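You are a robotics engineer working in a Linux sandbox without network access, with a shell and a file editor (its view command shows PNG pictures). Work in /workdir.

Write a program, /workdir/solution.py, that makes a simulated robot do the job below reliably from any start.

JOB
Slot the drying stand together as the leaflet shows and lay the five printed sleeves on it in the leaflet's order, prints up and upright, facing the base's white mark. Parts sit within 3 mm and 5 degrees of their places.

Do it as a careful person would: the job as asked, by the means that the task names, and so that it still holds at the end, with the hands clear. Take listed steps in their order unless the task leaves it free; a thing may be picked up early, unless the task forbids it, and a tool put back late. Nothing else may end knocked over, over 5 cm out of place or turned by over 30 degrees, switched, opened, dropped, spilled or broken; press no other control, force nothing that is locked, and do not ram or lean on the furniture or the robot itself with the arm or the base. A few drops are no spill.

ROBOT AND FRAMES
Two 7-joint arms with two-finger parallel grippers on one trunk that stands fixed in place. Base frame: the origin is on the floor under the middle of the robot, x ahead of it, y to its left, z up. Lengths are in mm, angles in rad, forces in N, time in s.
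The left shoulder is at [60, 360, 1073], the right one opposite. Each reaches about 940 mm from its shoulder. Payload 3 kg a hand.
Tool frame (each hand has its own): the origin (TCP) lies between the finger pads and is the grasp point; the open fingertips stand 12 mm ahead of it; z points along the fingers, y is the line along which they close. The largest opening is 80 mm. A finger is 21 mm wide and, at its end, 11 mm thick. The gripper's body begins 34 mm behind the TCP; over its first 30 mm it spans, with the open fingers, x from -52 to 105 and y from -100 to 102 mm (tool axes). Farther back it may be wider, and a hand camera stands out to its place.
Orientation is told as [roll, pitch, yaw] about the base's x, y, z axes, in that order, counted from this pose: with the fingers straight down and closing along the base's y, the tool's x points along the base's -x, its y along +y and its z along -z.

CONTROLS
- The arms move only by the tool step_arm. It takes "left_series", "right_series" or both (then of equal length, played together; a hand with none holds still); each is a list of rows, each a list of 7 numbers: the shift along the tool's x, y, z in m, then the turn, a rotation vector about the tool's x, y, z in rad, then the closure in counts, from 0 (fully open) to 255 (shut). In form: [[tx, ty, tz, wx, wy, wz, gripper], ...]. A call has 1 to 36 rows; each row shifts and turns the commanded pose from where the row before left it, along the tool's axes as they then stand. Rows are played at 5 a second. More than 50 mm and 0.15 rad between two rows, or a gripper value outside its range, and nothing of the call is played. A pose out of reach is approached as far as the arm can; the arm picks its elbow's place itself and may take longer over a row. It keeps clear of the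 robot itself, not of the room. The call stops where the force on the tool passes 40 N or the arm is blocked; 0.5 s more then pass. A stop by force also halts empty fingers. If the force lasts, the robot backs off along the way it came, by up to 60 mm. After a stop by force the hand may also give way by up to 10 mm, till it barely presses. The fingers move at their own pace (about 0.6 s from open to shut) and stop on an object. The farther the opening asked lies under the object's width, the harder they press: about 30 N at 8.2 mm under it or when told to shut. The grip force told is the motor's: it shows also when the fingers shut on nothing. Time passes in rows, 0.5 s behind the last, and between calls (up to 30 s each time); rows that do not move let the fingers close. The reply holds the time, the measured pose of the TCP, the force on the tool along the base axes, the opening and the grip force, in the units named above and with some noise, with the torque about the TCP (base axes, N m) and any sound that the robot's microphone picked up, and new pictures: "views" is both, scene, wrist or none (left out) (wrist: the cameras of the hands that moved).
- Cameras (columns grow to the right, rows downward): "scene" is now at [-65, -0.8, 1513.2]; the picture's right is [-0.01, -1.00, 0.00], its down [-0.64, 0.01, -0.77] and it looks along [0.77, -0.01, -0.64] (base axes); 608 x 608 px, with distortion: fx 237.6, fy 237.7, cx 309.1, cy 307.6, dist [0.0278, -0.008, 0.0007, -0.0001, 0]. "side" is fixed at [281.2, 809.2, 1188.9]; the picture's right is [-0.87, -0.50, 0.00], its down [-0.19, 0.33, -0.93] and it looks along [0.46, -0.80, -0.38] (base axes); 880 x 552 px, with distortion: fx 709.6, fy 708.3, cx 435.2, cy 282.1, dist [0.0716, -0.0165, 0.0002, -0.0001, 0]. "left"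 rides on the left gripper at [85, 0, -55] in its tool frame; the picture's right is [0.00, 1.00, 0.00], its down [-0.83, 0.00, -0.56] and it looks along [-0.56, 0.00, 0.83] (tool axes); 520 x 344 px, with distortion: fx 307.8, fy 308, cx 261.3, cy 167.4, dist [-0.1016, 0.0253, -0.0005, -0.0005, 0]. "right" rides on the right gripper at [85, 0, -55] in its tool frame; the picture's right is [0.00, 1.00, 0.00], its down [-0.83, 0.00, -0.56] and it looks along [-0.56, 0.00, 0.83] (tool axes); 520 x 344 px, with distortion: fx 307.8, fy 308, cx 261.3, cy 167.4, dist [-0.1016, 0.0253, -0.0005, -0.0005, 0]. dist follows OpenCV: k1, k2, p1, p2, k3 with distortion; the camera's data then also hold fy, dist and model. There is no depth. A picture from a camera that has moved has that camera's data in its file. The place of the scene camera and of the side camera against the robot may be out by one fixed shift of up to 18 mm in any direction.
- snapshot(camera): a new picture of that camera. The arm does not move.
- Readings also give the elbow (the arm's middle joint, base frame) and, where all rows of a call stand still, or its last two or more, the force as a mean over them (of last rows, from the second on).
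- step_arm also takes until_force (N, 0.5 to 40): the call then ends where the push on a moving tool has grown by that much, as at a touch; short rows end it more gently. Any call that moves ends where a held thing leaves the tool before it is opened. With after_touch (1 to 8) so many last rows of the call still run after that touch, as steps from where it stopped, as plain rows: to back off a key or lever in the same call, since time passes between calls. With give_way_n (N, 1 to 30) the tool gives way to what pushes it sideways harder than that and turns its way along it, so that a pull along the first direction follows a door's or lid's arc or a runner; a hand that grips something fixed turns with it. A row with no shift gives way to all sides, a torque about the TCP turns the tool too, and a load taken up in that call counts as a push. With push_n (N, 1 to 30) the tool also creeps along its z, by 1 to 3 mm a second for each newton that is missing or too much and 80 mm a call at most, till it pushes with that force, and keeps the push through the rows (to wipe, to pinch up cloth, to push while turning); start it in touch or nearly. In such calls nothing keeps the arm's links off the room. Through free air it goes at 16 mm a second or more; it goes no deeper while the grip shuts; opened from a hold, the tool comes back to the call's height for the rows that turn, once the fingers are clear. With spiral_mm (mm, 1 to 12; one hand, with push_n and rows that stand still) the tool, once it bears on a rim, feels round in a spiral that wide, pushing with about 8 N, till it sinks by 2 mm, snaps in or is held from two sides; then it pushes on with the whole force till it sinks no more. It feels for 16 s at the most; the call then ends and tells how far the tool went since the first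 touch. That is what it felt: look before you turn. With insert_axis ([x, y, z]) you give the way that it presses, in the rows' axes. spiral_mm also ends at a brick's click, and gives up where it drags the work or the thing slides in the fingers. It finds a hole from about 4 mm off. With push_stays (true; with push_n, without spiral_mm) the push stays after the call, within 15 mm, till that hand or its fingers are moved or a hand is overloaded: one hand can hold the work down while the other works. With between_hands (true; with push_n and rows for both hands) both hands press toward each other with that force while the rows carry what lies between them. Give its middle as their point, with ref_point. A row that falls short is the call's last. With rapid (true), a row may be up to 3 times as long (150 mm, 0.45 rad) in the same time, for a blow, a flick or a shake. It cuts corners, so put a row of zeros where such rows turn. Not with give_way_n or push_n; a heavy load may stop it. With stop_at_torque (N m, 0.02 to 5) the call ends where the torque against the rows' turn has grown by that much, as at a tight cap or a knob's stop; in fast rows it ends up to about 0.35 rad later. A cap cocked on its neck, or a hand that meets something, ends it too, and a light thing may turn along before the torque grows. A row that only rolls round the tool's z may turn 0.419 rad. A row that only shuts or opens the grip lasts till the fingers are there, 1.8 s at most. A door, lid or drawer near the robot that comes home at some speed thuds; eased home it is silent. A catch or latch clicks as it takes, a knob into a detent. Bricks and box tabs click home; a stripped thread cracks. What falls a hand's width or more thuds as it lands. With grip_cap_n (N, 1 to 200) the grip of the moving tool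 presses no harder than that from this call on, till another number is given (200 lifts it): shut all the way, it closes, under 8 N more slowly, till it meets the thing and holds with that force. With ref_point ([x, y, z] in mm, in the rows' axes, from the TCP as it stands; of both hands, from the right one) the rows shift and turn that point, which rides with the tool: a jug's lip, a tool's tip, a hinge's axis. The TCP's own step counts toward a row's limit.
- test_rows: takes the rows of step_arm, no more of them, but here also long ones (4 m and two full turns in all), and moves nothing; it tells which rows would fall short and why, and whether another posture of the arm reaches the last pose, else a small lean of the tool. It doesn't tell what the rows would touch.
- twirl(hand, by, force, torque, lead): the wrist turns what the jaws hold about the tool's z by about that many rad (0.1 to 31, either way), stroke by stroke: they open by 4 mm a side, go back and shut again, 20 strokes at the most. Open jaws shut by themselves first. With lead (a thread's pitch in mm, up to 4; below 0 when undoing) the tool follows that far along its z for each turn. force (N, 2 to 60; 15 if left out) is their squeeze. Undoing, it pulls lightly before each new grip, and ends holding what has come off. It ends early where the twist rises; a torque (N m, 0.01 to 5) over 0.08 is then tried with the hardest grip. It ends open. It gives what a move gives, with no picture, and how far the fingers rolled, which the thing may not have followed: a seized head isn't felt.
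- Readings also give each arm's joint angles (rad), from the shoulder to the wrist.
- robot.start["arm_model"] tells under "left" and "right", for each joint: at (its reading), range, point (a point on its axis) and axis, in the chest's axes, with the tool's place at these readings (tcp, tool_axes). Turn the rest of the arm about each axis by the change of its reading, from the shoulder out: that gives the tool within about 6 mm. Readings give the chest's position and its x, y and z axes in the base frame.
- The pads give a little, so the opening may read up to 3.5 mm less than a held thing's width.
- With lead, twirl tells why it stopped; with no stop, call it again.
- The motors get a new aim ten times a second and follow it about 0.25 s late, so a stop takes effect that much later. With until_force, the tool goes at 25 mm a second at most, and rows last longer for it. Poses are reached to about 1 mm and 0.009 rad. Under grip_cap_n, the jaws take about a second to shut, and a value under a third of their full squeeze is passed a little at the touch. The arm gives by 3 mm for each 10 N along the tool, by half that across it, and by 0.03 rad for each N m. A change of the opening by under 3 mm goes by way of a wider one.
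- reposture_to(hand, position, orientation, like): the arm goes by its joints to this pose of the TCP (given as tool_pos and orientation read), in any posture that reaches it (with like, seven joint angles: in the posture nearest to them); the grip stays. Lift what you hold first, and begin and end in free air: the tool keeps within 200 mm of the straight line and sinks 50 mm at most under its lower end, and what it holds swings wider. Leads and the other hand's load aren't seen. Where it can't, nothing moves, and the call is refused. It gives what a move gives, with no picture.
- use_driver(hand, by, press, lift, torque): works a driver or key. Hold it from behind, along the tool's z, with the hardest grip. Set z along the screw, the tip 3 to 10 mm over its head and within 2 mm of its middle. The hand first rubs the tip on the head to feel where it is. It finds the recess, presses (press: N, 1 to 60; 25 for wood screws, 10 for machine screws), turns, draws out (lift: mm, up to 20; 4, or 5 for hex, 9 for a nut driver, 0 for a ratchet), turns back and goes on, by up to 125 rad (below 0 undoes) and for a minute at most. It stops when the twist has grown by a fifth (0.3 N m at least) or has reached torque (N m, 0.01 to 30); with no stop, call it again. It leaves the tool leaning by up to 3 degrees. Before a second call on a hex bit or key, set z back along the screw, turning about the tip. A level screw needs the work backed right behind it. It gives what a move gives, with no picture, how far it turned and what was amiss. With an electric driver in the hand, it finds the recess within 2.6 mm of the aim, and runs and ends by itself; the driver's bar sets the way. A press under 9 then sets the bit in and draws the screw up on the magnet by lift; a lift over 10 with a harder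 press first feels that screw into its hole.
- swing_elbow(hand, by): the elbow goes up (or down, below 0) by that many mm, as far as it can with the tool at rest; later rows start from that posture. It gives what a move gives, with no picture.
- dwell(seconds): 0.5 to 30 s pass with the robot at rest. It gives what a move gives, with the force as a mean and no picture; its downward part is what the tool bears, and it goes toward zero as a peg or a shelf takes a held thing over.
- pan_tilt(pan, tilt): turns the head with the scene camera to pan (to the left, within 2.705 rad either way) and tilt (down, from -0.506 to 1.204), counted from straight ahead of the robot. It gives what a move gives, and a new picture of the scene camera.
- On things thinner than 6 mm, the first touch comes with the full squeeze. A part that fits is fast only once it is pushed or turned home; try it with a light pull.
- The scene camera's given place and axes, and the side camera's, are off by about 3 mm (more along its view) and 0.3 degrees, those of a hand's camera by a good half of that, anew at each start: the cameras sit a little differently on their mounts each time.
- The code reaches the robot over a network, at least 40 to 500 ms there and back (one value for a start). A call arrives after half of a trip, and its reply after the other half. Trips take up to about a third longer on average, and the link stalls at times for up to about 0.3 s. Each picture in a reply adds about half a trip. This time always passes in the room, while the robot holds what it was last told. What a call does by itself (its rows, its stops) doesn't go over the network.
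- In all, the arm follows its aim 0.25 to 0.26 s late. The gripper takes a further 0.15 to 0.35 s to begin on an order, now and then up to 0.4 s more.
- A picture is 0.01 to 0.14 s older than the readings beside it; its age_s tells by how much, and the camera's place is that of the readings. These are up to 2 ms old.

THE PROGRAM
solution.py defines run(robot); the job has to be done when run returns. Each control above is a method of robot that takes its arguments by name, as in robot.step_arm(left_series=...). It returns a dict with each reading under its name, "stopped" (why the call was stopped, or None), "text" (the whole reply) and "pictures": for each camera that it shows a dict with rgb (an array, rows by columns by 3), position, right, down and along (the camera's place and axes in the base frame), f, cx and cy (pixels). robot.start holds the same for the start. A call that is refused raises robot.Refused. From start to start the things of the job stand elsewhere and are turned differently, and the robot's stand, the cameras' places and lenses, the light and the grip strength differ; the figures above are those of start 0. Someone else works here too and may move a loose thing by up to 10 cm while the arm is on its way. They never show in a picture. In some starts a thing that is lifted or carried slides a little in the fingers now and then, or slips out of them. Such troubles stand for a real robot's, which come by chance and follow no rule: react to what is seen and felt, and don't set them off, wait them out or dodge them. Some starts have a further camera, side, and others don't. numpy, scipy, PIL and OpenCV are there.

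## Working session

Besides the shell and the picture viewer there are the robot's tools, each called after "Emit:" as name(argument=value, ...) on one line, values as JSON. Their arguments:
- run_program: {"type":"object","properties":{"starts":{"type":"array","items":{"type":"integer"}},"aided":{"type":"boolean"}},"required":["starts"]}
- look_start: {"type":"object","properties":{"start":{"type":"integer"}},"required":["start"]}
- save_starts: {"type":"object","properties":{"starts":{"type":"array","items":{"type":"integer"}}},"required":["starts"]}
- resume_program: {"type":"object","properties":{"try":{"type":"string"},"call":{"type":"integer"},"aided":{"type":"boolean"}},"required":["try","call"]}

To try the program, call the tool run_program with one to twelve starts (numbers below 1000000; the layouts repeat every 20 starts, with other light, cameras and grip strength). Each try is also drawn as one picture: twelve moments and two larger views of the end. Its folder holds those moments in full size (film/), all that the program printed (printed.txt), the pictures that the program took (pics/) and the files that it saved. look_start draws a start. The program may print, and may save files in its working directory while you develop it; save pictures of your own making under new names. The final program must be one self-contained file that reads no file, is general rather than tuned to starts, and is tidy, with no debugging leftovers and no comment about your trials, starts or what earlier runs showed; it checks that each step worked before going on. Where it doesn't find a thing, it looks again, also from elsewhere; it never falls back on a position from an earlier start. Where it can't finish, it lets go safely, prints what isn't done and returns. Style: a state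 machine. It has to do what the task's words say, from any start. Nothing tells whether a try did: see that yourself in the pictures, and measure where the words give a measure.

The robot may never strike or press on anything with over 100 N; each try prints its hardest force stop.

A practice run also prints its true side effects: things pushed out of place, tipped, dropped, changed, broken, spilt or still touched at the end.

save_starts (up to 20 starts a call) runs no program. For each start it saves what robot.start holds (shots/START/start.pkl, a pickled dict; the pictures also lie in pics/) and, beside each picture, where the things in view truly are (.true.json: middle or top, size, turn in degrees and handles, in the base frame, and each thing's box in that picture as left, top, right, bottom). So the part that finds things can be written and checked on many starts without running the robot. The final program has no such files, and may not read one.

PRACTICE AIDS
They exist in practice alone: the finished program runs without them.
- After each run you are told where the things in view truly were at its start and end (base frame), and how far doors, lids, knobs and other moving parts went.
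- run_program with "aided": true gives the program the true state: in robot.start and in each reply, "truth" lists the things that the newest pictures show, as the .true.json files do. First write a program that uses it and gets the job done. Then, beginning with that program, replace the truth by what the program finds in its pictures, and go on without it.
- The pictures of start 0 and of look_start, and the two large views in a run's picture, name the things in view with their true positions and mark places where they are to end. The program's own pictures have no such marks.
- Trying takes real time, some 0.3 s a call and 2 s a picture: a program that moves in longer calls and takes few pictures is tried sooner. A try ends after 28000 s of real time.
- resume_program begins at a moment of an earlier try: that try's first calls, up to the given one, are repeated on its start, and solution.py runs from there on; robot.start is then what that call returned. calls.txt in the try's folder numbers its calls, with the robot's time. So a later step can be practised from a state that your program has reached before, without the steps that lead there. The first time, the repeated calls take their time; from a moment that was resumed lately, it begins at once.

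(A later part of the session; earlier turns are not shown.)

```bash
cd /workdir && for s in 160 164; do echo == $s; grep -v "best_fit\|  #" runs/041_start$s/log.txt | awk '/INJECT/{f=1} f' | grep "INJECT\|sought\|shove \|plan \|SETBACK [pc]\|test_rows" | grep -v truth | cut -c1-170 | head -40; ls runs/041_start$s/*seek.jpg | xargs -n1 basename | tr '\n' ' '; done
```

```text
== 160
   INJECT bearer 3 6
   SETBACK carry: the bearer has left the fingers
   sought bearer (743.5,110.7,766.3|177.7,0.5) 0.91 1225
   plan bearer left  grip [ 0.   0.  37.5] [[1.0, -0.0, -0.0], [-0.0, 0.0, -1.0]] 15 slack [66, 63]
   plan bearer left  grip [ 0.   0.  37.5] [[-1.0, 0.0, -0.0], [0.0, 0.0, -1.0]] 15 slack [79, 27]
   plan bearer left  grip [ 0.   0.  37.5] [[-0.97, 0.0, -0.24], [0.24, 0.0, -0.97]] 15 slack [126, 16]
   INJECT bearer 1 13
   SETBACK carry: the bearer has left the fingers
   sought bearer (763.3,270.6,757.3|0.1,52.7) 0.9 676
   shove left bearer [  0. -16.   0.] (763.3,289.5,789.7|135.1,180.0) True
   sought bearer (763.4,270.4,757.2|0.1,52.8) 0.89 1062
   shove left bearer [-58.   -0.1   0. ] (843.1,264.8,769.2|90.1,180.0) False
   sought bearer (753.2,270.7,757.3|179.8,52.7) 0.92 1132
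   shove left bearer [ -0. -16.   0.] (753.2,289.5,789.7|134.8,180.0) True
   sought bearer (753.2,270.7,757.2|179.8,52.8) 0.89 1045
   shove left bearer [24.  -0.1 -0. ] (579.2,290.2,777.1|134.8,180.0) False
   sought bearer (774.1,270.5,757.3|179.8,52.5) 0.89 1044
   shove left bearer [ -0.1 -16.    0. ] (774.2,289.3,789.7|134.8,180.0) True
   sought bearer (774.3,270.5,757.1|179.8,52.7) 0.91 1116
   shove left bearer [24.  -0.1 -0. ] (600.3,290.0,777.2|89.8,180.0) False
   sought bearer (794.1,270.5,757.0|179.9,52.4) 0.9 1160
   shove left bearer [ -0.1 -50.    0. ] (794.1,289.3,789.5|134.9,180.0) True
   test_rows left hand would fall short: row 2, 3, 4 (row 2: the arm is stretched; short by 12.0 mm and 0.716 rad; another posture of the arm reaches the last pose)
   sought bearer (794.1,270.5,757.1|-0.1,52.6) 0.9 1122
   shove left bearer [-16.   0.  -0.] (794.1,289.3,789.5|134.9,180.0) True
   test_rows left hand would fall short: row 2 (row 2: the arm is stretched; short by 2.0 mm and 0.07 rad; another posture of the arm reaches the last pose)
   sought bearer (793.4,270.4,756.8|179.8,52.5) 0.91 1111
   shove left bearer [24.  -0.1  0. ] (619.5,289.8,776.7|89.8,180.0) False
   sought bearer (812.4,270.3,757.0|179.8,52.5) 0.91 1148
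   shove left bearer [ -0.1 -30.    0. ] (812.5,289.2,789.4|134.8,180.0) True
   sought bearer (812.5,270.3,756.9|179.8,52.6) 0.91 1060
   shove left bearer [-95.    0.3   0. ] (812.6,289.2,789.4|134.8,180.0) True
   sought bearer (790.3,259.1,762.8|-0.2,90.0) 0.89 780
d0081_seek.jpg d0152_seek.jpg d0171_seek.jpg d0193_seek.jpg d0213_seek.jpg d0234_seek.jpg d0254_seek.jpg d0275_seek.jpg d0296_seek.jpg d0316_seek.jpg d0338_seek.jpg d0357_seek.jpg d0376_seek.jpg == 164
   INJECT bearer 7 15
   SETBACK carry: the bearer has left the fingers
   sought bearer (673.5,234.3,779.4|137.2,83.5) 0.84 1077
   plan bearer left pass grip [-48.   -4.5  23.8] [[1.0, 0.0, -0.0], [-0.0, 1.0, -0.0]] 56 slack [157, 128]
   plan bearer right  grip [45.   0.  37.5] [[1.0, -0.0, -0.0], [-0.0, 0.0, -1.0]] 15 slack [147, 50]
   test_rows left hand would fall short: row 2 (row 2: the arm would meet the other arm; short by 35.0 mm and 0.07 rad; no clear posture reaches the last pose from here; 
   test_rows left hand would fall short: row 2 (row 2: the arm would meet the other arm; short by 55.0 mm and 0.14 rad; no clear posture reaches the last pose from here; 
   plan bearer left  grip [ 0.   0.  37.5] [[-1.0, 0.0, -0.0], [0.0, 0.0, -1.0]] 15 slack [173, 217]
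   plan rail left  grip [17.7  0.  45. ] [[-1.0, 0.0, -0.0], [0.0, 0.0, -1.0]] 15 slack [155, 141]
   test_rows right hand would fall short: row 2 (row 2: the arm would meet the other arm; short by 35.0 mm and 0.087 rad; no clear posture reaches the last pose from here
   plan rail left  grip [17.7  0.  45. ] [[-1.0, 0.0, -0.0], [0.0, 0.0, -1.0]] 15 slack [152, 83]
   test_rows right hand would fall short: row 2 (row 2: the arm would meet the other arm; short by 44.0 mm and 0.105 rad; no clear posture reaches the last pose from here
   plan guard left  grip [ 0.  0. 46.] [[-1.0, 0.0, -0.0], [0.0, 0.0, -1.0]] 15 slack [164, 176]
   INJECT guard 0 11
   SETBACK carry: the guard has left the fingers
   sought guard (676.9,474.8,754.5|-179.6,24.7) 0.93 1236
   shove left guard [-78.   -0.6  -0. ] (833.8,487.7,801.4|90.4,180.0) False
   sought guard (675.7,474.9,754.6|-179.6,24.9) 0.94 1097
   shove left guard [78.   0.5  0. ] (518.5,485.6,801.1|90.4,180.0) False
   sought guard (677.4,474.8,754.9|-179.6,25.3) 0.9 994
   SETBACK plan: the guard cannot be taken to its place
   SETBACK plan: the guard cannot be taken to its place
   SETBACK plan: the guard cannot be taken to its place
   SETBACK plan: the guard cannot be taken to its place
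   SETBACK plan: the guard cannot be taken to its place
   SETBACK plan: the guard cannot be taken to its place
   SETBACK plan: the guard cannot be taken to its place
   SETBACK plan: the guard cannot be taken to its place
   SETBACK plan: the guard cannot be taken to its place
d0115_seek.jpg d0266_seek.jpg d0288_seek.jpg d0310_seek.jpg 
```

```bash
cd /workdir && echo == 161; grep -v "best_fit" runs/041_start161/log.txt | awk '/INJECT guard/{f=1} f' | grep "INJECT\|sought\|shove \|plan \|SETBACK [pc]\|test_rows\|passed its limit" | grep -v truth | cut -c1-190 | head -36;  ls runs/041_start161/*seek.jpg | xargs -n1 basename | tr '\n' ' '; echo; echo == 167; grep -v "best_fit" runs/041_start167/log.txt | grep -B16 -A3 "SETBACK carry: the green" | cut -c1-190
```

```text
== 161
   INJECT guard 3 11
   SETBACK carry: the guard has left the fingers
   sought guard (462.4,393.7,763.2|-179.7,88.7) 0.78 828
   shove left guard [  0.1 -16.   -0. ] (462.2,421.7,780.8|135.3,180.0) True
   sought guard (462.8,381.7,763.7|-0.0,89.7) 0.88 847
   shove left guard [-38.   0.  -0.] (618.1,409.6,773.8|135.0,180.0) False
   sought guard (431.5,382.1,764.2|179.9,91.0) 0.87 788
   test_rows right hand would fall short: row 3, 4, 5, 6 (row 3: the arm would meet the other arm; short by 165.0 mm and 0.07 rad; another posture of the arm reaches the last pose)
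   test_rows right hand would fall short: row 3, 4, 5, 6 (row 3: the arm would meet the other arm; short by 165.0 mm and 0.07 rad; another posture of the arm reaches the last pose)
   test_rows right hand would fall short: row 3, 4, 5, 6 (row 3: the arm would meet the other arm; short by 156.0 mm and 0.087 rad; another posture of the arm reaches the last pose)
   test_rows right hand would fall short: row 3, 4, 5, 6 (row 3: the arm would meet the other arm; short by 156.0 mm and 0.087 rad; another posture of the arm reaches the last pose)
   test_rows right hand would fall short: row 3, 4, 5, 6 (row 3: the arm would meet the other arm; short by 165.0 mm and 0.07 rad; another posture of the arm reaches the last pose)
   test_rows right hand would fall short: row 3, 4, 5, 6 (row 3: the arm would meet the other arm; short by 165.0 mm and 0.07 rad; another posture of the arm reaches the last pose)
   test_rows right hand would fall short: row 3, 4, 5, 6 (row 3: the arm would meet the other arm; short by 158.0 mm and 0.087 rad; another posture of the arm reaches the last pose)
   test_rows right hand would fall short: row 3, 4, 5, 6 (row 3: the arm would meet the other arm; short by 158.0 mm and 0.087 rad; another posture of the arm reaches the last pose)
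   shove left guard [-24.   0.  -0.] (587.0,409.8,773.5|134.9,180.0) False
   sought guard (413.1,382.5,764.0|0.2,90.6) 0.87 788
   test_rows right hand would fall short: row 3, 4, 5, 6, 7 (row 3: the arm would meet the other arm; short by 124.0 mm and 0.052 rad; another posture of the arm reaches the last pose)
   test_rows right hand would fall short: row 3, 4, 5, 6 (row 3: the arm would meet the other arm; short by 124.0 mm and 0.052 rad; another posture of the arm reaches the last pose)
   test_rows right hand would fall short: row 3, 4, 5, 6, 7, 8, 9 (row 3: the arm would meet the other arm; short by 99.0 mm and 0.035 rad; another posture of the arm reaches the last pose)
   test_rows right hand would fall short: row 3, 4, 5, 6, 7, 8, 9 (row 3: the arm would meet the other arm; short by 99.0 mm and 0.035 rad; another posture of the arm reaches the last pose)
   test_rows right hand would fall short: row 3, 4, 5, 6 (row 3: the arm would meet the other arm; short by 158.0 mm and 0.052 rad; another posture of the arm reaches the last pose)
   test_rows right hand would fall short: row 3, 4, 5, 6 (row 3: the arm would meet the other arm; short by 158.0 mm and 0.052 rad; another posture of the arm reaches the last pose)
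   test_rows right hand would fall short: row 3, 4, 5, 6 (row 3: the arm would meet the other arm; short by 159.0 mm and 0.052 rad; another posture of the arm reaches the last pose)
   test_rows right hand would fall short: row 3, 4, 5, 6 (row 3: the arm would meet the other arm; short by 159.0 mm and 0.052 rad; another posture of the arm reaches the last pose)
   shove left guard [16.   0.1  0. ] (413.0,410.5,780.7|135.2,180.0) True
     #354 left n=6 to [427.4 409.7 779.9] err [-8.5 -0.1  0.1] [ 0.08 -0.08  0.  ] F[0.4, 0.6, -0.2] open 0.5 g0.8 {'push_n': 4, 'insert_axis': [1.2221552222174076e-16, 0.004999979166692707,
   sought guard (413.5,382.6,763.5|-179.8,89.9) 0.84 848
   test_rows right hand would fall short: row 3, 4, 5, 6 (row 3: the arm would meet the other arm; short by 131.0 mm and 0.07 rad; another posture of the arm reaches the last pose)
   test_rows right hand would fall short: row 3, 4, 5, 6 (row 3: the arm would meet the other arm; short by 131.0 mm and 0.07 rad; another posture of the arm reaches the last pose)
   test_rows right hand would fall short: row 3, 4, 5, 6 (row 3: the arm would meet the other arm; short by 158.0 mm and 0.052 rad; another posture of the arm reaches the last pose)
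   test_rows right hand would fall short: row 3, 4, 5, 6 (row 3: the arm would meet the other arm; short by 158.0 mm and 0.052 rad; another posture of the arm reaches the last pose)
   test_rows right hand would fall short: row 3, 4, 5, 6 (row 3: the arm would meet the other arm; short by 159.0 mm and 0.052 rad; another posture of the arm reaches the last pose)
   test_rows right hand would fall short: row 3, 4, 5, 6 (row 3: the arm would meet the other arm; short by 159.0 mm and 0.052 rad; another posture of the arm reaches the last pose)
   test_rows right hand would fall short: row 3, 4, 5, 6 (row 3: the arm would meet the other arm; short by 132.0 mm and 0.07 rad; another posture of the arm reaches the last pose)
   test_rows right hand would fall short: row 3, 4, 5, 6 (row 3: the arm would meet the other arm; short by 132.0 mm and 0.07 rad; another posture of the arm reaches the last pose)
d0152_seek.jpg d0268_seek.jpg d0288_seek.jpg d0310_seek.jpg d0340_seek.jpg d0369_seek.jpg d0398_seek.jpg d0426_seek.jpg d0455_seek.jpg d0483_seek.jpg d0511_seek.jpg d0719_seek.jpg d0840_seek.jpg 
== 167
PICK green call=523 t=1018.0 wall=970
     #524 right n=6 to [ 479.1 -279.8  930. ] err [ 1.2  0.8 -0.2] [-0.04 -0.13  0.05] F[0.4, -0.3, -0.4] open 53.0 g0.0    
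     swing [94.7, -356.8, 1398.1] [ 0.22  -0.155 -0.028  2.709 -0.068  0.457 -1.325] [-0.03  0.    0.03  0.    0.    0.    0.  ] 1024.3
     #526 right n=6 to [ 428.5 -380.6  823.1] err [-0.3 -0.4 -0.3] [-0.15 -0.   -0.05] F[-0.1, -0.3, -0.2] open 53.0 g0.1    
     #527 right n=1 to [ 428.2 -381.   822.8] err [-0.1  0.1 -0.1] [0. 0. 0.] F[0.1, 0.6, -0.3] open 53.0 g0.0    
   refit green [-0.11 0.18 -0.13|0.15 0.15 0.01] 0.97
     #528 right n=10 to [ 428.4 -380.7  777.4] err [-0.1 -0.   0.8] [ 0.16  0.15 -0.06] F[0.4, 0.4, -0.2] open 53.0 g0.1 {'until_force': 5}   
     #529 right n=1 to [ 428.4 -380.7  777.4] err [-0.2 -0.5 -0.2] [ 0.16  0.15 -0.06] F[0.5, 0.2, 0.3] open 53.0 g0.0    
     #530 right n=5 to [ 428.4 -380.7  762.9] err [-0.1 -0.2 -0.9] [ 0.16  0.15 -0.06] F[-0.3, -0.1, -0.4] open 53.0 g0.1 {'until_force': 5}   
     #531 right n=3 to [ 428.4 -380.7  762.7] err [ 0.  -0.1 -0.3] [-0.21 -0.4  -0.04] F[-0.2, -0.2, 0.4] open 43.1 g27.8    
     NEW 532 green printed sleeve [427.0, -366.0, 784.0] -89.0 0
     #532 right n=4 to [ 428.4 -380.7  787.7] err [-0.7 -0.4 -0.7] [-0.21 -0.4  -0.04] F[0.0, -0.6, 0.6] open 43.1 g28.2    
CARRY green call=532 t=1036.8 wall=982
   INJECT green 3 13
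     NEW 533 green printed sleeve [-207.0, -140.0, 42.0] 161.0 26
     #533 right n=13 to [540.4 -78.  878.7] err [-27.3 -66.2   5.5] [0.06 4.87 0.53] F[-0.4, 0.4, 0.4] open 39.1 g0.0    
   SETBACK carry: the green has left the fingers
RECOVER green call=533 t=1039.9 wall=984
     #534 left n=3 to [ 318.6  377.9 1078.1] err [ 0.4  0.3 -0.2] [ 0.11  0.23 -0.06] F[-0.6, -0.9, -0.7] open 79.8 g0.1    
     #535 right n=3 to [ 513.1 -144.2  884.2] err [ 0.2 -0.5  0. ] [-0. -0.  0.] F[-0.2, 0.3, -0.3] open 45.0 g0.0    
```

```bash
cd /workdir; ls; wc -l src/*.py; diff -r /tmp/src_v8 src | head -300
```

```text
__pycache__
d0000_inspect.jpg
dev
pics
runs
shots
solution.py
src
start0
    18 src/a_head.py
    57 src/b_geometry.py
   187 src/c_shapes.py
   325 src/d_vision.py
   316 src/e_hand.py
   454 src/f_bench.py
   360 src/g_plan.py
   370 src/h_job.py
   130 src/z_debug.py
  2217 total
diff -r /tmp/src_v8/e_hand.py src/e_hand.py
74c74
<         self.span = 0.0
---
>         self.span, self.stuck = 0.0, False
196,197c196,200
<         if stopped or apart(self.tool, stations[-1])[0] > 12:
<             raise Setback(f"the {self.name} arm has not arrived: {stopped}")
---
>         if stopped:
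>             raise Setback(f"the {self.name} arm has been stopped: {stopped}")
>         if apart(self.tool, stations[-1])[0] > 12:
>             self.stuck = True
>             raise Setback(f"the {self.name} arm has got stuck")
250,251c253,258
<     def unwind(self):
<         """Takes an arm that has run into the limit of a joint up and halfway home, with the hand upright."""
---
>     def get_free(self):
>         """Takes a stuck arm up at a slant and, if a joint is at its limit, by its joints to an upright hand."""
>         debug.say("  UNWIND", self.angles)  # dbg
>         way = unit(([600, 200 * self.side, 0] - self.aim[:3, 3]) * [1, 1, 0])
>         self.feel(shift(*90 * way + 100 * UP) @ self.aim, 8, stride=5)
>         self.stuck = False
253,254d259
<             debug.say("  UNWIND", self.angles)  # dbg
<             self.play(self.path([raised(self.aim, 100)], 20))
diff -r /tmp/src_v8/g_plan.py src/g_plan.py
285c285
<         effort = cost + lean + strain(hand, [tool, shift(*stroke) @ tool])
---
>         effort = cost + lean + strain(hand, [tool, shift(*stroke) @ tool]) + max(-hand.side * spot[1], 0) / 20
292c292
<             if shove.hand.can_follow([raised(tools[0], 110), tools[0], tools[-1]]):
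---
>             if shove.hand.can_follow([raised(tools[0], 110), tools[0], tools[-1], raised(tools[-1], 110)]):
312c312
<     futile = [unit(way) for spot, way in bench.shoves if np.linalg.norm(spot - part.middle) < 10]
---
>     futile = [unit(way) for spot, way in bench.shoves if np.linalg.norm(spot - part.middle) < np.linalg.norm(way) / 3]
314c314
<             if all(way @ tried < 0.8 for tried in futile) for length in (30, 50, 70, 95)]
---
>             if all(way @ tried < 0.8 for tried in futile) for length in (16, 30, 50, 70, 95)]
318c318,319
<         toward_edge = swept[-1].middle[0] < min(part.middle[0] - 10, bench.base.middle[0] - 100)
---
>         nearest = min(body.middle[0] for body in [part] + struck)
>         toward_edge = way[0] < min(-10, bench.base.middle[0] - 100 - nearest)
diff -r /tmp/src_v8/h_job.py src/h_job.py
341c341,342
<             hand.unwind()
---
>             if hand.stuck:
>                 hand.get_free()
diff -r /tmp/src_v8/z_debug.py src/z_debug.py
20c20
<     BACK = (); backed = []; true = []; seen = {}; wide = 400; fresh = False; rng = None; DROP = 0.3; MOVE = 0.0; moved = None; dropped = None
---
>     BACK = (); backed = []; true = []; seen = {}; wide = 400; fresh = False; rng = None; DROP = 0.2; MOVE = 0.0; moved = None; dropped = None
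32c32
<     FLIP = 0.0; flipped = None
---
>     FLIP = 0.1; flipped = None
```

```bash
cd /workdir; cat src/g_plan.py
```

```text
# ---------------------------------------------------------------------------- planning

# A grip: the tool's pose in the part's frame before and after the fingers shut, the part's width between them,
# their opening on the way in, and how far they reach over the part.
Grip = namedtuple("Grip", "cost tool held span width overlap")
# A plan: the goal is where the part is let go, in the base's frame.  With no place, it is held out for the other hand.
Plan = namedtuple("Plan", "hand grip place goal")
# A shove: shut fingers at the tool pose move the part by a way, pressing on top of it or pushing from behind.
Shove = namedtuple("Shove", "hand part tool way on_top")
LAYING_TILTS = np.radians([8, 11, 14, 17, 20])
HOVER = 30.0


class Place:
    """Where a part belongs: its possible poses in the base's frame, and how far it sinks in on its way there."""

    def __init__(self, name, poses, depth):
        self.name, self.poses, self.depth = name, poses, depth
        self.shape, self.part = SLATS.get(name, SLEEVE), None

    def nearest_pose(self, base, part):
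        return min((base.pose @ goal for goal in self.poses), key=lambda goal: apart(goal, part.pose)[1])

    def miss(self, base, part):
        """How far a part is off this place, along and about its own axes."""
        middle = shift(*part.shape.middle)
        return to_twist(inverse(self.nearest_pose(base, part) @ middle) @ part.pose @ middle)

    def takes(self, base, part):
        miss = self.miss(base, part)
        return part.name == self.name and np.linalg.norm(miss[:3]) < 2.2 and np.linalg.norm(miss[3:]) < 0.07


def slat_places():
    steps = (("bearer", [shift(0, y, -TAB_DEPTH) for y in SLOTS], TAB_DEPTH),
             ("rail", [shift(x, 0, 8) @ turn("z", np.pi / 2) for x in (-70, 70)], 28.0),
             ("guard", [shift(x, 0, 8) @ turn("z", np.pi / 2) for x in (-133, 133)], 28.0))
    return [Place(name, [spot] if name == "rail" else [spot, spot @ HALF_TURN], depth)
            for name, spots, depth in steps for spot in spots]


def sleeve_places(order):
    return [Place(name, [shift(0, valley, 8 + VALLEY_HEIGHT) @ turn("x", SLOPE) @ shift(y=SLEEVE.high[1])], 22.0)
            for name, valley in zip(order, VALLEYS)]


def let_go_pose(goal, shape, tilt=LAYING_TILTS[0]):
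    """Where a part is let go.  A sleeve is held a little flatter than its slope, which keeps the palm off the stand."""
    if shape is not SLEEVE:
        return goal
    edge = shift(y=SLEEVE.high[1])
    return goal @ shift(y=0.7) @ edge @ turn("x", -tilt) @ inverse(edge)


def roomy_goal(bench, hand, place):
    """The goal that leaves the palm room over the stand, for a part as it really sits in the fingers."""
    def room(goal):
        palm = gripper(bench.base.pose @ goal @ inverse(hand.hold), hand.opening)[2:]
        return min(gap(palm, bench.besides(hand.load)), 3)

    seat = inverse(bench.base.pose) @ place.nearest_pose(bench.base, hand.load)
    return max((let_go_pose(seat, place.shape, tilt) for tilt in LAYING_TILTS), key=room)


def grip_sites(shape, face):
    """Yields where the fingers can take a shape from a face, counted in quarter turns from its top: a frame on its
    surface, the width and height of what comes between them, and the depths that the TCP may go to."""
    if shape is SLEEVE:
        for x in (0, 16, -15, 31, -30, 46, -45):
            yield (OVERTURN if face else np.eye(4)) @ shift(x, 0, 3), 44.0, 3.0, (-1.5, -4, -7.5)
    elif face:
        for x in (72, -78, 126, -126, 22, -28) if shape is RAIL else (48, -48, 80, -80, 115, -115):
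            bottom, top = shape.section(x, 16)
            frame = shift(x, face * SLAT_THICKNESS / 2, (bottom + top) / 2) @ turn("x", -face * np.pi / 2)
            yield frame, top - bottom, SLAT_THICKNESS, (0, -4.5, -7)
    else:
        for x in VALLEYS[:-1] - 17 if shape is RAIL else range(-75, 76, 15):
            yield shift(x, 0, shape.section(x, 16)[1]), SLAT_THICKNESS, 24.0, (10, 7, 4, 0)


@functools.lru_cache(None)
def rolled_grips(shape, face, roll):
    """The grips on a shape with the hand rolled about its length by so many degrees."""
    found, sine, cosine = [], np.sin(np.radians(abs(roll))), np.cos(np.radians(roll))
    for site, span, height, depths in grip_sites(shape, face):
        rights_it = span < height
        for depth, tilt, flip in itertools.product(depths, range(-35, 36, 7), (0, np.pi)):
            overlap = 12 + depth - (0 if rights_it else span / 2 * sine)
            stance = turn("y", np.radians(tilt)) @ turn("z", flip) @ FINGERS_DOWN
            tool = site @ shift(z=-depth) @ turn("x", np.radians(roll)) @ stance
            # A sleeve is best taken with a ring of its print under the hand's camera.
            off_centre = abs(site[0, 3] - (16 if shape is SLEEVE and tool[0, 0] > 0 else 0))
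            if overlap > 3 and (rights_it or max(abs(roll), abs(tilt) - 5) <= 16):
                cost = 0.4 * off_centre + abs(tilt) + (1.5 if rights_it else 3) * abs(roll) - 2 * depth
                found.append(Grip(cost, tool, site @ shift(z=-depth) @ stance if rights_it else tool, span,
                                  span * cosine + height * sine + (6 if rights_it else 9), overlap))
    return found


def grips(part, overturned=False, askew=True):
    """The ways to take a part: a slat by its faces, or edgewise if it lies flat; a sleeve by its long edges.

    A sleeve is taken askew only as far as it lies askew, for it tends to roll on between the fingers.
    """
    face = (2 if part.shape is SLEEVE else np.sign(part.pose[2, 1])) * overturned
    if not askew:
        return rolled_grips(part.shape, face, 0)
    upright = np.degrees(np.arctan2(*(part.pose @ turn("x", -face * np.pi / 2))[2, 1:3] * [-1, 1]))
    rolls = [0, upright / 2, upright] + ([upright / 4] if part.shape is SLEEVE else [-8, 8])
    return [grip for roll in np.unique(4 * np.round(np.clip(rolls, -24, 24) / 4))
            for grip in rolled_grips(part.shape, face, roll) if part.pose[2, :3] @ grip.tool[:3, 2] < -0.45]


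def fits_in(bench, hand, tool, width, part):
    """Whether the hand has room at a pose, where only its fingers may touch the part or the table."""
    solids = gripper(tool, width)
    lowest = [solid.points[:, 2].min() - bench.table for solid in solids]
    return (min(lowest[:2]) > -2 and min(lowest[2:]) > 22 and gap(solids[2:], [part]) > 2
            and gap(solids, bench.besides(part) + bench.bumps) > 1.2 and bench.roomy(hand, tool, tool[:3, 3]))


def takes_hold(bench, hand, part, grip):
    """Whether the hand has room for a grip and the fingers can shut with nothing else between them."""
    tool, others = part.pose @ grip.tool, bench.besides(part)
    righted = part.at(raised(tool @ inverse(grip.held), 10))
    return (fits_in(bench, hand, tool, grip.width, part) and gap(gripper(tool, grip.span)[:2], others) > 0
            and (np.allclose(grip.tool, grip.held) or gap([righted], others) > -1))


def may_fit(bench, part, choice):
    """A quick test of many grips at once, on a few points of the hand; it rules out most that do not fit."""
    solids = gripper(np.eye(4), 0)
    probes = np.vstack([solid.points[::11] for solid in solids])
    sides = np.concatenate([np.sign(solid.middle[1].round()) * np.ones(len(solid.points[::11])) for solid in solids])
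    points = np.array([apply(part.pose @ grip.tool, probes + np.outer(sides, [0, grip.width / 2, 0]))
                       for grip in choice])
    clearance = [points[..., 2] - bench.table + np.where(sides, 2, -22)]
    clearance += [thing.distance(points) for thing in bench.besides(part) if thing.distance(part.middle) < 200]
    return np.min(clearance, axis=(0, 2)) > 0


def lets_go(bench, tool, grip, part):
    """Whether the hand has room to open at a pose."""
    return gap(gripper(tool, grip.span + 9), bench.besides(part)) > 1.2


def leeway(hand, tool):
    """The arm's slack at a pose and on the way down to it."""
    return min(hand.slack(tool), hand.slack(raised(tool, 110)))


def strain(hand, tools):
    """A cost for poses near the limits of the arm; infinite beyond them."""
    slack = min(leeway(hand, tool) for tool in tools)
    spins = [abs(hand.spin(tool) + hand.side * np.pi / 4) for tool in tools]
    return 0.3 * max(30 - slack, 0) + sum(spins) if slack > 0 else np.inf


def takings(bench, hand, part, choice, vary, useful=lambda grip: True):
    """Yields the grips with which a hand can get at a part, the best first; vary shuffles that order somewhat."""
    ranked = sorted(((grip.cost + vary * np.random.rand(), grip) for grip in choice), key=lambda entry: entry[0])
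    for first in range(0, len(ranked), 60):
        batch = ranked[first:first + 60]
        batch = [(cost + strain(hand, [part.pose @ grip.tool]), grip)
                 for cost, grip in itertools.compress(batch, may_fit(bench, part, [grip for _, grip in batch]))
                 if hand.slack(part.pose @ grip.tool) > 0 and useful(grip)]
        for cost, grip in sorted(batch, key=lambda entry: entry[0]):
            if np.isfinite(cost) and takes_hold(bench, hand, part, grip):
                yield grip


def deliveries(bench, hand, part, place, giver=(), vary=0):
    """Yields the plans by which a hand takes a part to a place; giver: the solids of a hand that holds it out."""
    def useful(grip):
        return any(hand.slack(rest @ grip.held) > 0 for rest in rests)

    goals = [let_go_pose(goal, part.shape) for goal in place.poses]
    rests = [bench.base.pose @ goal for goal in goals]
    for grip in takings(bench, hand, part, grips(part, askew=not giver), vary, useful):
        solids = gripper(part.pose @ grip.tool, grip.width)
        if gap(solids, giver) > 12 and gap(solids[2:3], giver[2:3]) > 28:
            for cost, index in sorted((strain(hand, [rest @ grip.held]), index) for index, rest in enumerate(rests)):
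                tool = rests[index] @ grip.held
                if np.isfinite(cost) and hand.reaches(tool) and lets_go(bench, tool, grip, part):
                    yield Plan(hand, grip, place, goals[index])


def offers(bench, hand, part, grip):
    """Yields poses in which a hand may hold a part out: a slat upright, a sleeve with its print to the other hand."""
    stances = ([(90, spin, 240) for spin in (60, 75, 45, 240, 90, 0)] if part.shape is SLEEVE
               else [(lean, spin, 175) for lean in (45, 60) for spin in (0, 180)])
    for lean, spin, height in stances:
        frame = bench.level(bench.base.middle, height) @ turn("x", -hand.side * np.radians(lean))
        turned = frame @ turn("z", hand.side * np.radians(spin)) @ FINGERS_DOWN @ inverse(grip.held)
        offer = pose(turned[:3, :3], frame[:3, 3]) @ shift(*-part.shape.middle)
        if (part.shape is SLEEVE or offer[2, 2] > 0) and hand.reaches(offer @ grip.held):
            yield offer


def passes(bench, hand, part, places, vary=0):
    """Yields the plans by which a hand takes a part that lies overturned and holds it out for the other hand."""
    def taken_over(offer, giver):
        before, part.pose = part.pose, offer
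        works = any(next(deliveries(bench, bench.other(hand), part, place, giver), None) for place in places)
        part.pose = before
        return works

    for grip in itertools.islice(takings(bench, hand, part, grips(part, overturned=True), vary), 12):
        for offer in offers(bench, hand, part, grip):
            # A sleeve's back does not tell which way round its print is.
            ways = [offer, offer @ HALF_TURN] if part.shape is SLEEVE else [offer]
            if all(taken_over(way, gripper(offer @ grip.held, grip.width + 8)) for way in ways):
                yield Plan(hand, grip, None, inverse(bench.base.pose) @ offer)


def routes(bench, part, places, vary):
    """Yields the plans that bring a part to one of these places; each hand leaves the other's best place for last."""
    giver = next((hand for hand in bench.hands if hand.load is part), None)
    hands = [bench.other(giver)] if giver else bench.nearest_first(part.middle)
    solids = gripper(giver.tool, giver.opening + 9) if giver else []
    for hand in hands:
        for place in sorted(places, key=lambda place: -np.linalg.norm(
                place.nearest_pose(bench.base, part)[:3, 3] - bench.other(hand).shoulder)):
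            yield from itertools.islice(deliveries(bench, hand, part, place, solids, vary), 8)
    if not giver:
        for hand in hands:
            yield from itertools.islice(passes(bench, hand, part, places, vary), 8)


def first_in_reach(bench, part, plans):
    """The first of these plans that the arm confirms it can follow."""
    for plan in plans:
        ends = part.pose @ plan.grip.tool, bench.base.pose @ plan.goal @ plan.grip.held
        stations = [raised(tool, by) for tool in ends for by in (110, 0, 110)]
        if bench.other(plan.hand).load is part:
            bench.park(plan.hand)
            stations = [ends[0] @ shift(z=-140), ends[0]]
        bench.park(bench.other(plan.hand))
        if plan.hand.can_follow(stations):
            debug.say("plan", part.name, plan.hand.name, "pass" if plan.place is None else "", "grip", plan.grip.tool[:3, 3].round(1), plan.grip.tool[:3, :3][:, [0, 2]].T.round(2).tolist(), round(plan.grip.width), "slack", [round(plan.hand.slack(t)) for t in ends])  # dbg
            return plan
    return None


def plan_watch(bench, hand, tools):
    """Poses from which the other hand sees this one's part well while it works at the given poses, the best first."""
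    watcher, options = bench.other(hand), []
    target = raised(tools[0] @ hand.hold, 20) @ shift(*hand.load.shape.middle)
    enough = (0, 0.1, 0.75) if hand.load.shape is SLEEVE else (0, 0.5, 0)
    busy = np.vstack([hand.balls(tool) for tool in tools])
    for azimuth, elevation, distance in itertools.product(range(-180, 180, 15), (32, 42, 55), (260, 310, 380)):
        tool = vantage(target[:3, 3], np.radians(azimuth), np.radians(elevation), distance)
        if bench.roomy(watcher, tool, target[:3, 3]) and ball_gap(watcher.balls(tool), busy) > 45:
            squareness = np.minimum(np.abs((tool @ CAMERA)[:3, 2] @ tools[0][:3, :3]), enough).sum()
            options.append((distance / 400 - 3 * squareness + apart(tool, watcher.home)[0] / 500, tool))
    return [tool for _, tool in sorted(options, key=lambda option: option[0])]


def shove_spots(part, way):
    """Yields where the fingertips can bear on a part: a cost, the spot, and whether it is on top of the part."""
    frame = shift(*part.middle) @ turn("z", np.arctan2(way[1], way[0]))
    points = apply(inverse(frame), part.points)
    if part.shape is not SLEEVE:
        ends = points[:, 1].min() - 3, points[:, 1].max() + 3
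        for aside, depth in itertools.product((0, -8, 8, -16, 16, *ends), (18, 7)):
            lane = points[np.abs(points[:, 1] - aside) < 8]
            if len(lane):
                level = max(lane[lane[:, 0] < lane[:, 0].min() + 30, 2].max() - depth, lane[:, 2].min() + 2.5)
                behind = np.min(lane[:, 0] - 0.5 * np.maximum(lane[:, 2] - level, 0)) - 17
                yield abs(aside) - depth, apply(frame, [behind, aside, level]), False
    if abs(part.pose[2, 2 if part.shape is SLEEVE else 1]) > 0.6:
        for x in (0, -50, 50, -100, 100):
            column = apply(part.pose, part.shape.middle + [x, 0, 0]) + np.outer(np.arange(0, 40, 0.5), UP)
            yield 20 + abs(x), column[np.argmax(part.distance(column) > 0)], True


def plan_shove(bench, part, way):
    """How shut fingers best move a part by a horizontal way, or None."""
    options, forward = [], np.arctan2(way[1], way[0])
    for (cost, spot, on_top), hand, lean, spin in itertools.product(
            shove_spots(part, way), bench.hands, (0, 15, 30), np.radians(range(0, 360, 45))):
        leaning = turn("z", hand.bearing(spot)) @ turn("y", -np.radians(lean)) @ turn("z", -hand.bearing(spot))
        tool = shift(*spot) @ leaning @ turn("z", forward + spin) @ FINGERS_DOWN @ shift(z=-12)
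        stroke = way if on_top else way + 8 * unit(way)
        effort = cost + lean + strain(hand, [tool, shift(*stroke) @ tool]) + max(-hand.side * spot[1], 0) / 20
        options.append((effort, Shove(hand, part, tool, stroke, on_top)))
    for cost, shove in sorted(options, key=lambda option: option[0]):
        tools = [shift(*shove.way * share) @ shove.tool for share in (0, 0.25, 0.5, 0.75, 1)]
        lift = 3 if shove.on_top else 0
        if np.isfinite(cost) and all(fits_in(bench, shove.hand, raised(tool, lift), 0, part) for tool in tools):
            bench.park(bench.other(shove.hand))
            if shove.hand.can_follow([raised(tools[0], 110), tools[0], tools[-1], raised(tools[-1], 110)]):
                return shove
    return None


def handiness(bench, part):
    """How well a part lies within the reach of either arm, up to a comfortable margin."""
    return min(max(leeway(hand, shift(*part.middle) @ FINGERS_DOWN) for hand in bench.hands), 30)


def plan_clearing(bench, part, places, vary):
    """A shove that brings a part to where a hand can take it, or first gets another part out of its way.

    If no shove is sure to do that, the one is made that gives the part the most room.
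    """
    def cost(way):
        repeats = sum(unit(way) @ unit(tried) > 0.8 for _, tried in bench.shoves)
        return np.linalg.norm(way) + 0.3 * way[0] + 45 * repeats + vary * np.random.rand()

    start, along, doubtful = part.pose, unit(part.pose[:3, 0] * [1, 1, 0]), []
    futile = [unit(way) for spot, way in bench.shoves if np.linalg.norm(spot - part.middle) < np.linalg.norm(way) / 3]
    ways = [length * way for way in (along, -along, np.cross(along, UP), -np.cross(along, UP))
            if all(way @ tried < 0.8 for tried in futile) for length in (16, 30, 50, 70, 95)]
    for way in sorted(ways, key=cost):
        swept = [part.at(shift(*way * share + 1.5 * UP) @ start) for share in (0.33, 0.67, 1)]
        struck = [thing for thing in bench.besides(part) if gap(swept, [thing]) < min(gap([part], [thing]), 0) - 0.8]
        nearest = min(body.middle[0] for body in [part] + struck)
        toward_edge = way[0] < min(-10, bench.base.middle[0] - 100 - nearest)
        if (toward_edge or handiness(bench, swept[-1]) < handiness(bench, part) - 5
                or any(thing not in bench.loose or thing.shape is not SLEEVE for thing in struck)):
            continue
        # The part is tried out at its new place, with what lies in its way moved along.
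        for body in [part] + struck:
            body.pose = shift(*way) @ body.pose
        works = next(routes(bench, part, places, 0), None)
        for body in [part] + struck:
            body.pose = shift(*-way) @ body.pose
        foremost = max([part] + struck, key=lambda body: body.middle @ way)
        shove = works and plan_shove(bench, foremost, way)
        if shove:
            return shove
        if not works:
            doubtful.append((gap(swept[-1:], bench.besides(part)) + handiness(bench, swept[-1]), foremost, way))
    doubtful.sort(key=lambda option: -(option[0] // 10))
    return next(filter(None, (plan_shove(bench, body, way) for _, body, way in doubtful)), None)


def needed_draw(bench, part, places, slack):
    """How far the stand has to come toward the robot for a part to reach one of these places with some slack."""
    hand = bench.nearest_first(part.middle)[0]
    options = [(bench.base.pose @ let_go_pose(goal, part.shape) @ grip.held, grip) for grip in grips(part, askew=False)
               if leeway(hand, part.pose @ grip.tool) > 0 for place in places for goal in place.poses]
    tools = [tool for tool, grip in sorted(options, key=lambda option: -leeway(hand, option[0]))[:60]
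             if takes_hold(bench, hand, part, grip) and lets_go(bench, tool, grip, part)]
    return next((draw for draw in range(0, 120, 4)
                 if any(leeway(hand, shift(-draw) @ tool) > slack for tool in tools)), 0)


def plan_draw(bench, way):
    """The hand, the seated slat and the grip by which the stand is pulled along a way without turning, or None."""
    options = []
    for hand, part in itertools.product(bench.hands, [part for part in bench.fixed if part.name in SLATS]):
        for grip in itertools.islice(takings(bench, hand, part, grips(part, askew=False), 0), 4):
            tool = part.pose @ grip.tool
            lever = abs(np.cross(unit(way), tool[:3, 3] - bench.base.middle)[2])
            options.append((lever + grip.cost + strain(hand, [tool, shift(*way) @ tool]), hand, part, grip))
    cost, *best = min(options, key=lambda option: option[0], default=[np.inf])
    return best if np.isfinite(cost) else None
```

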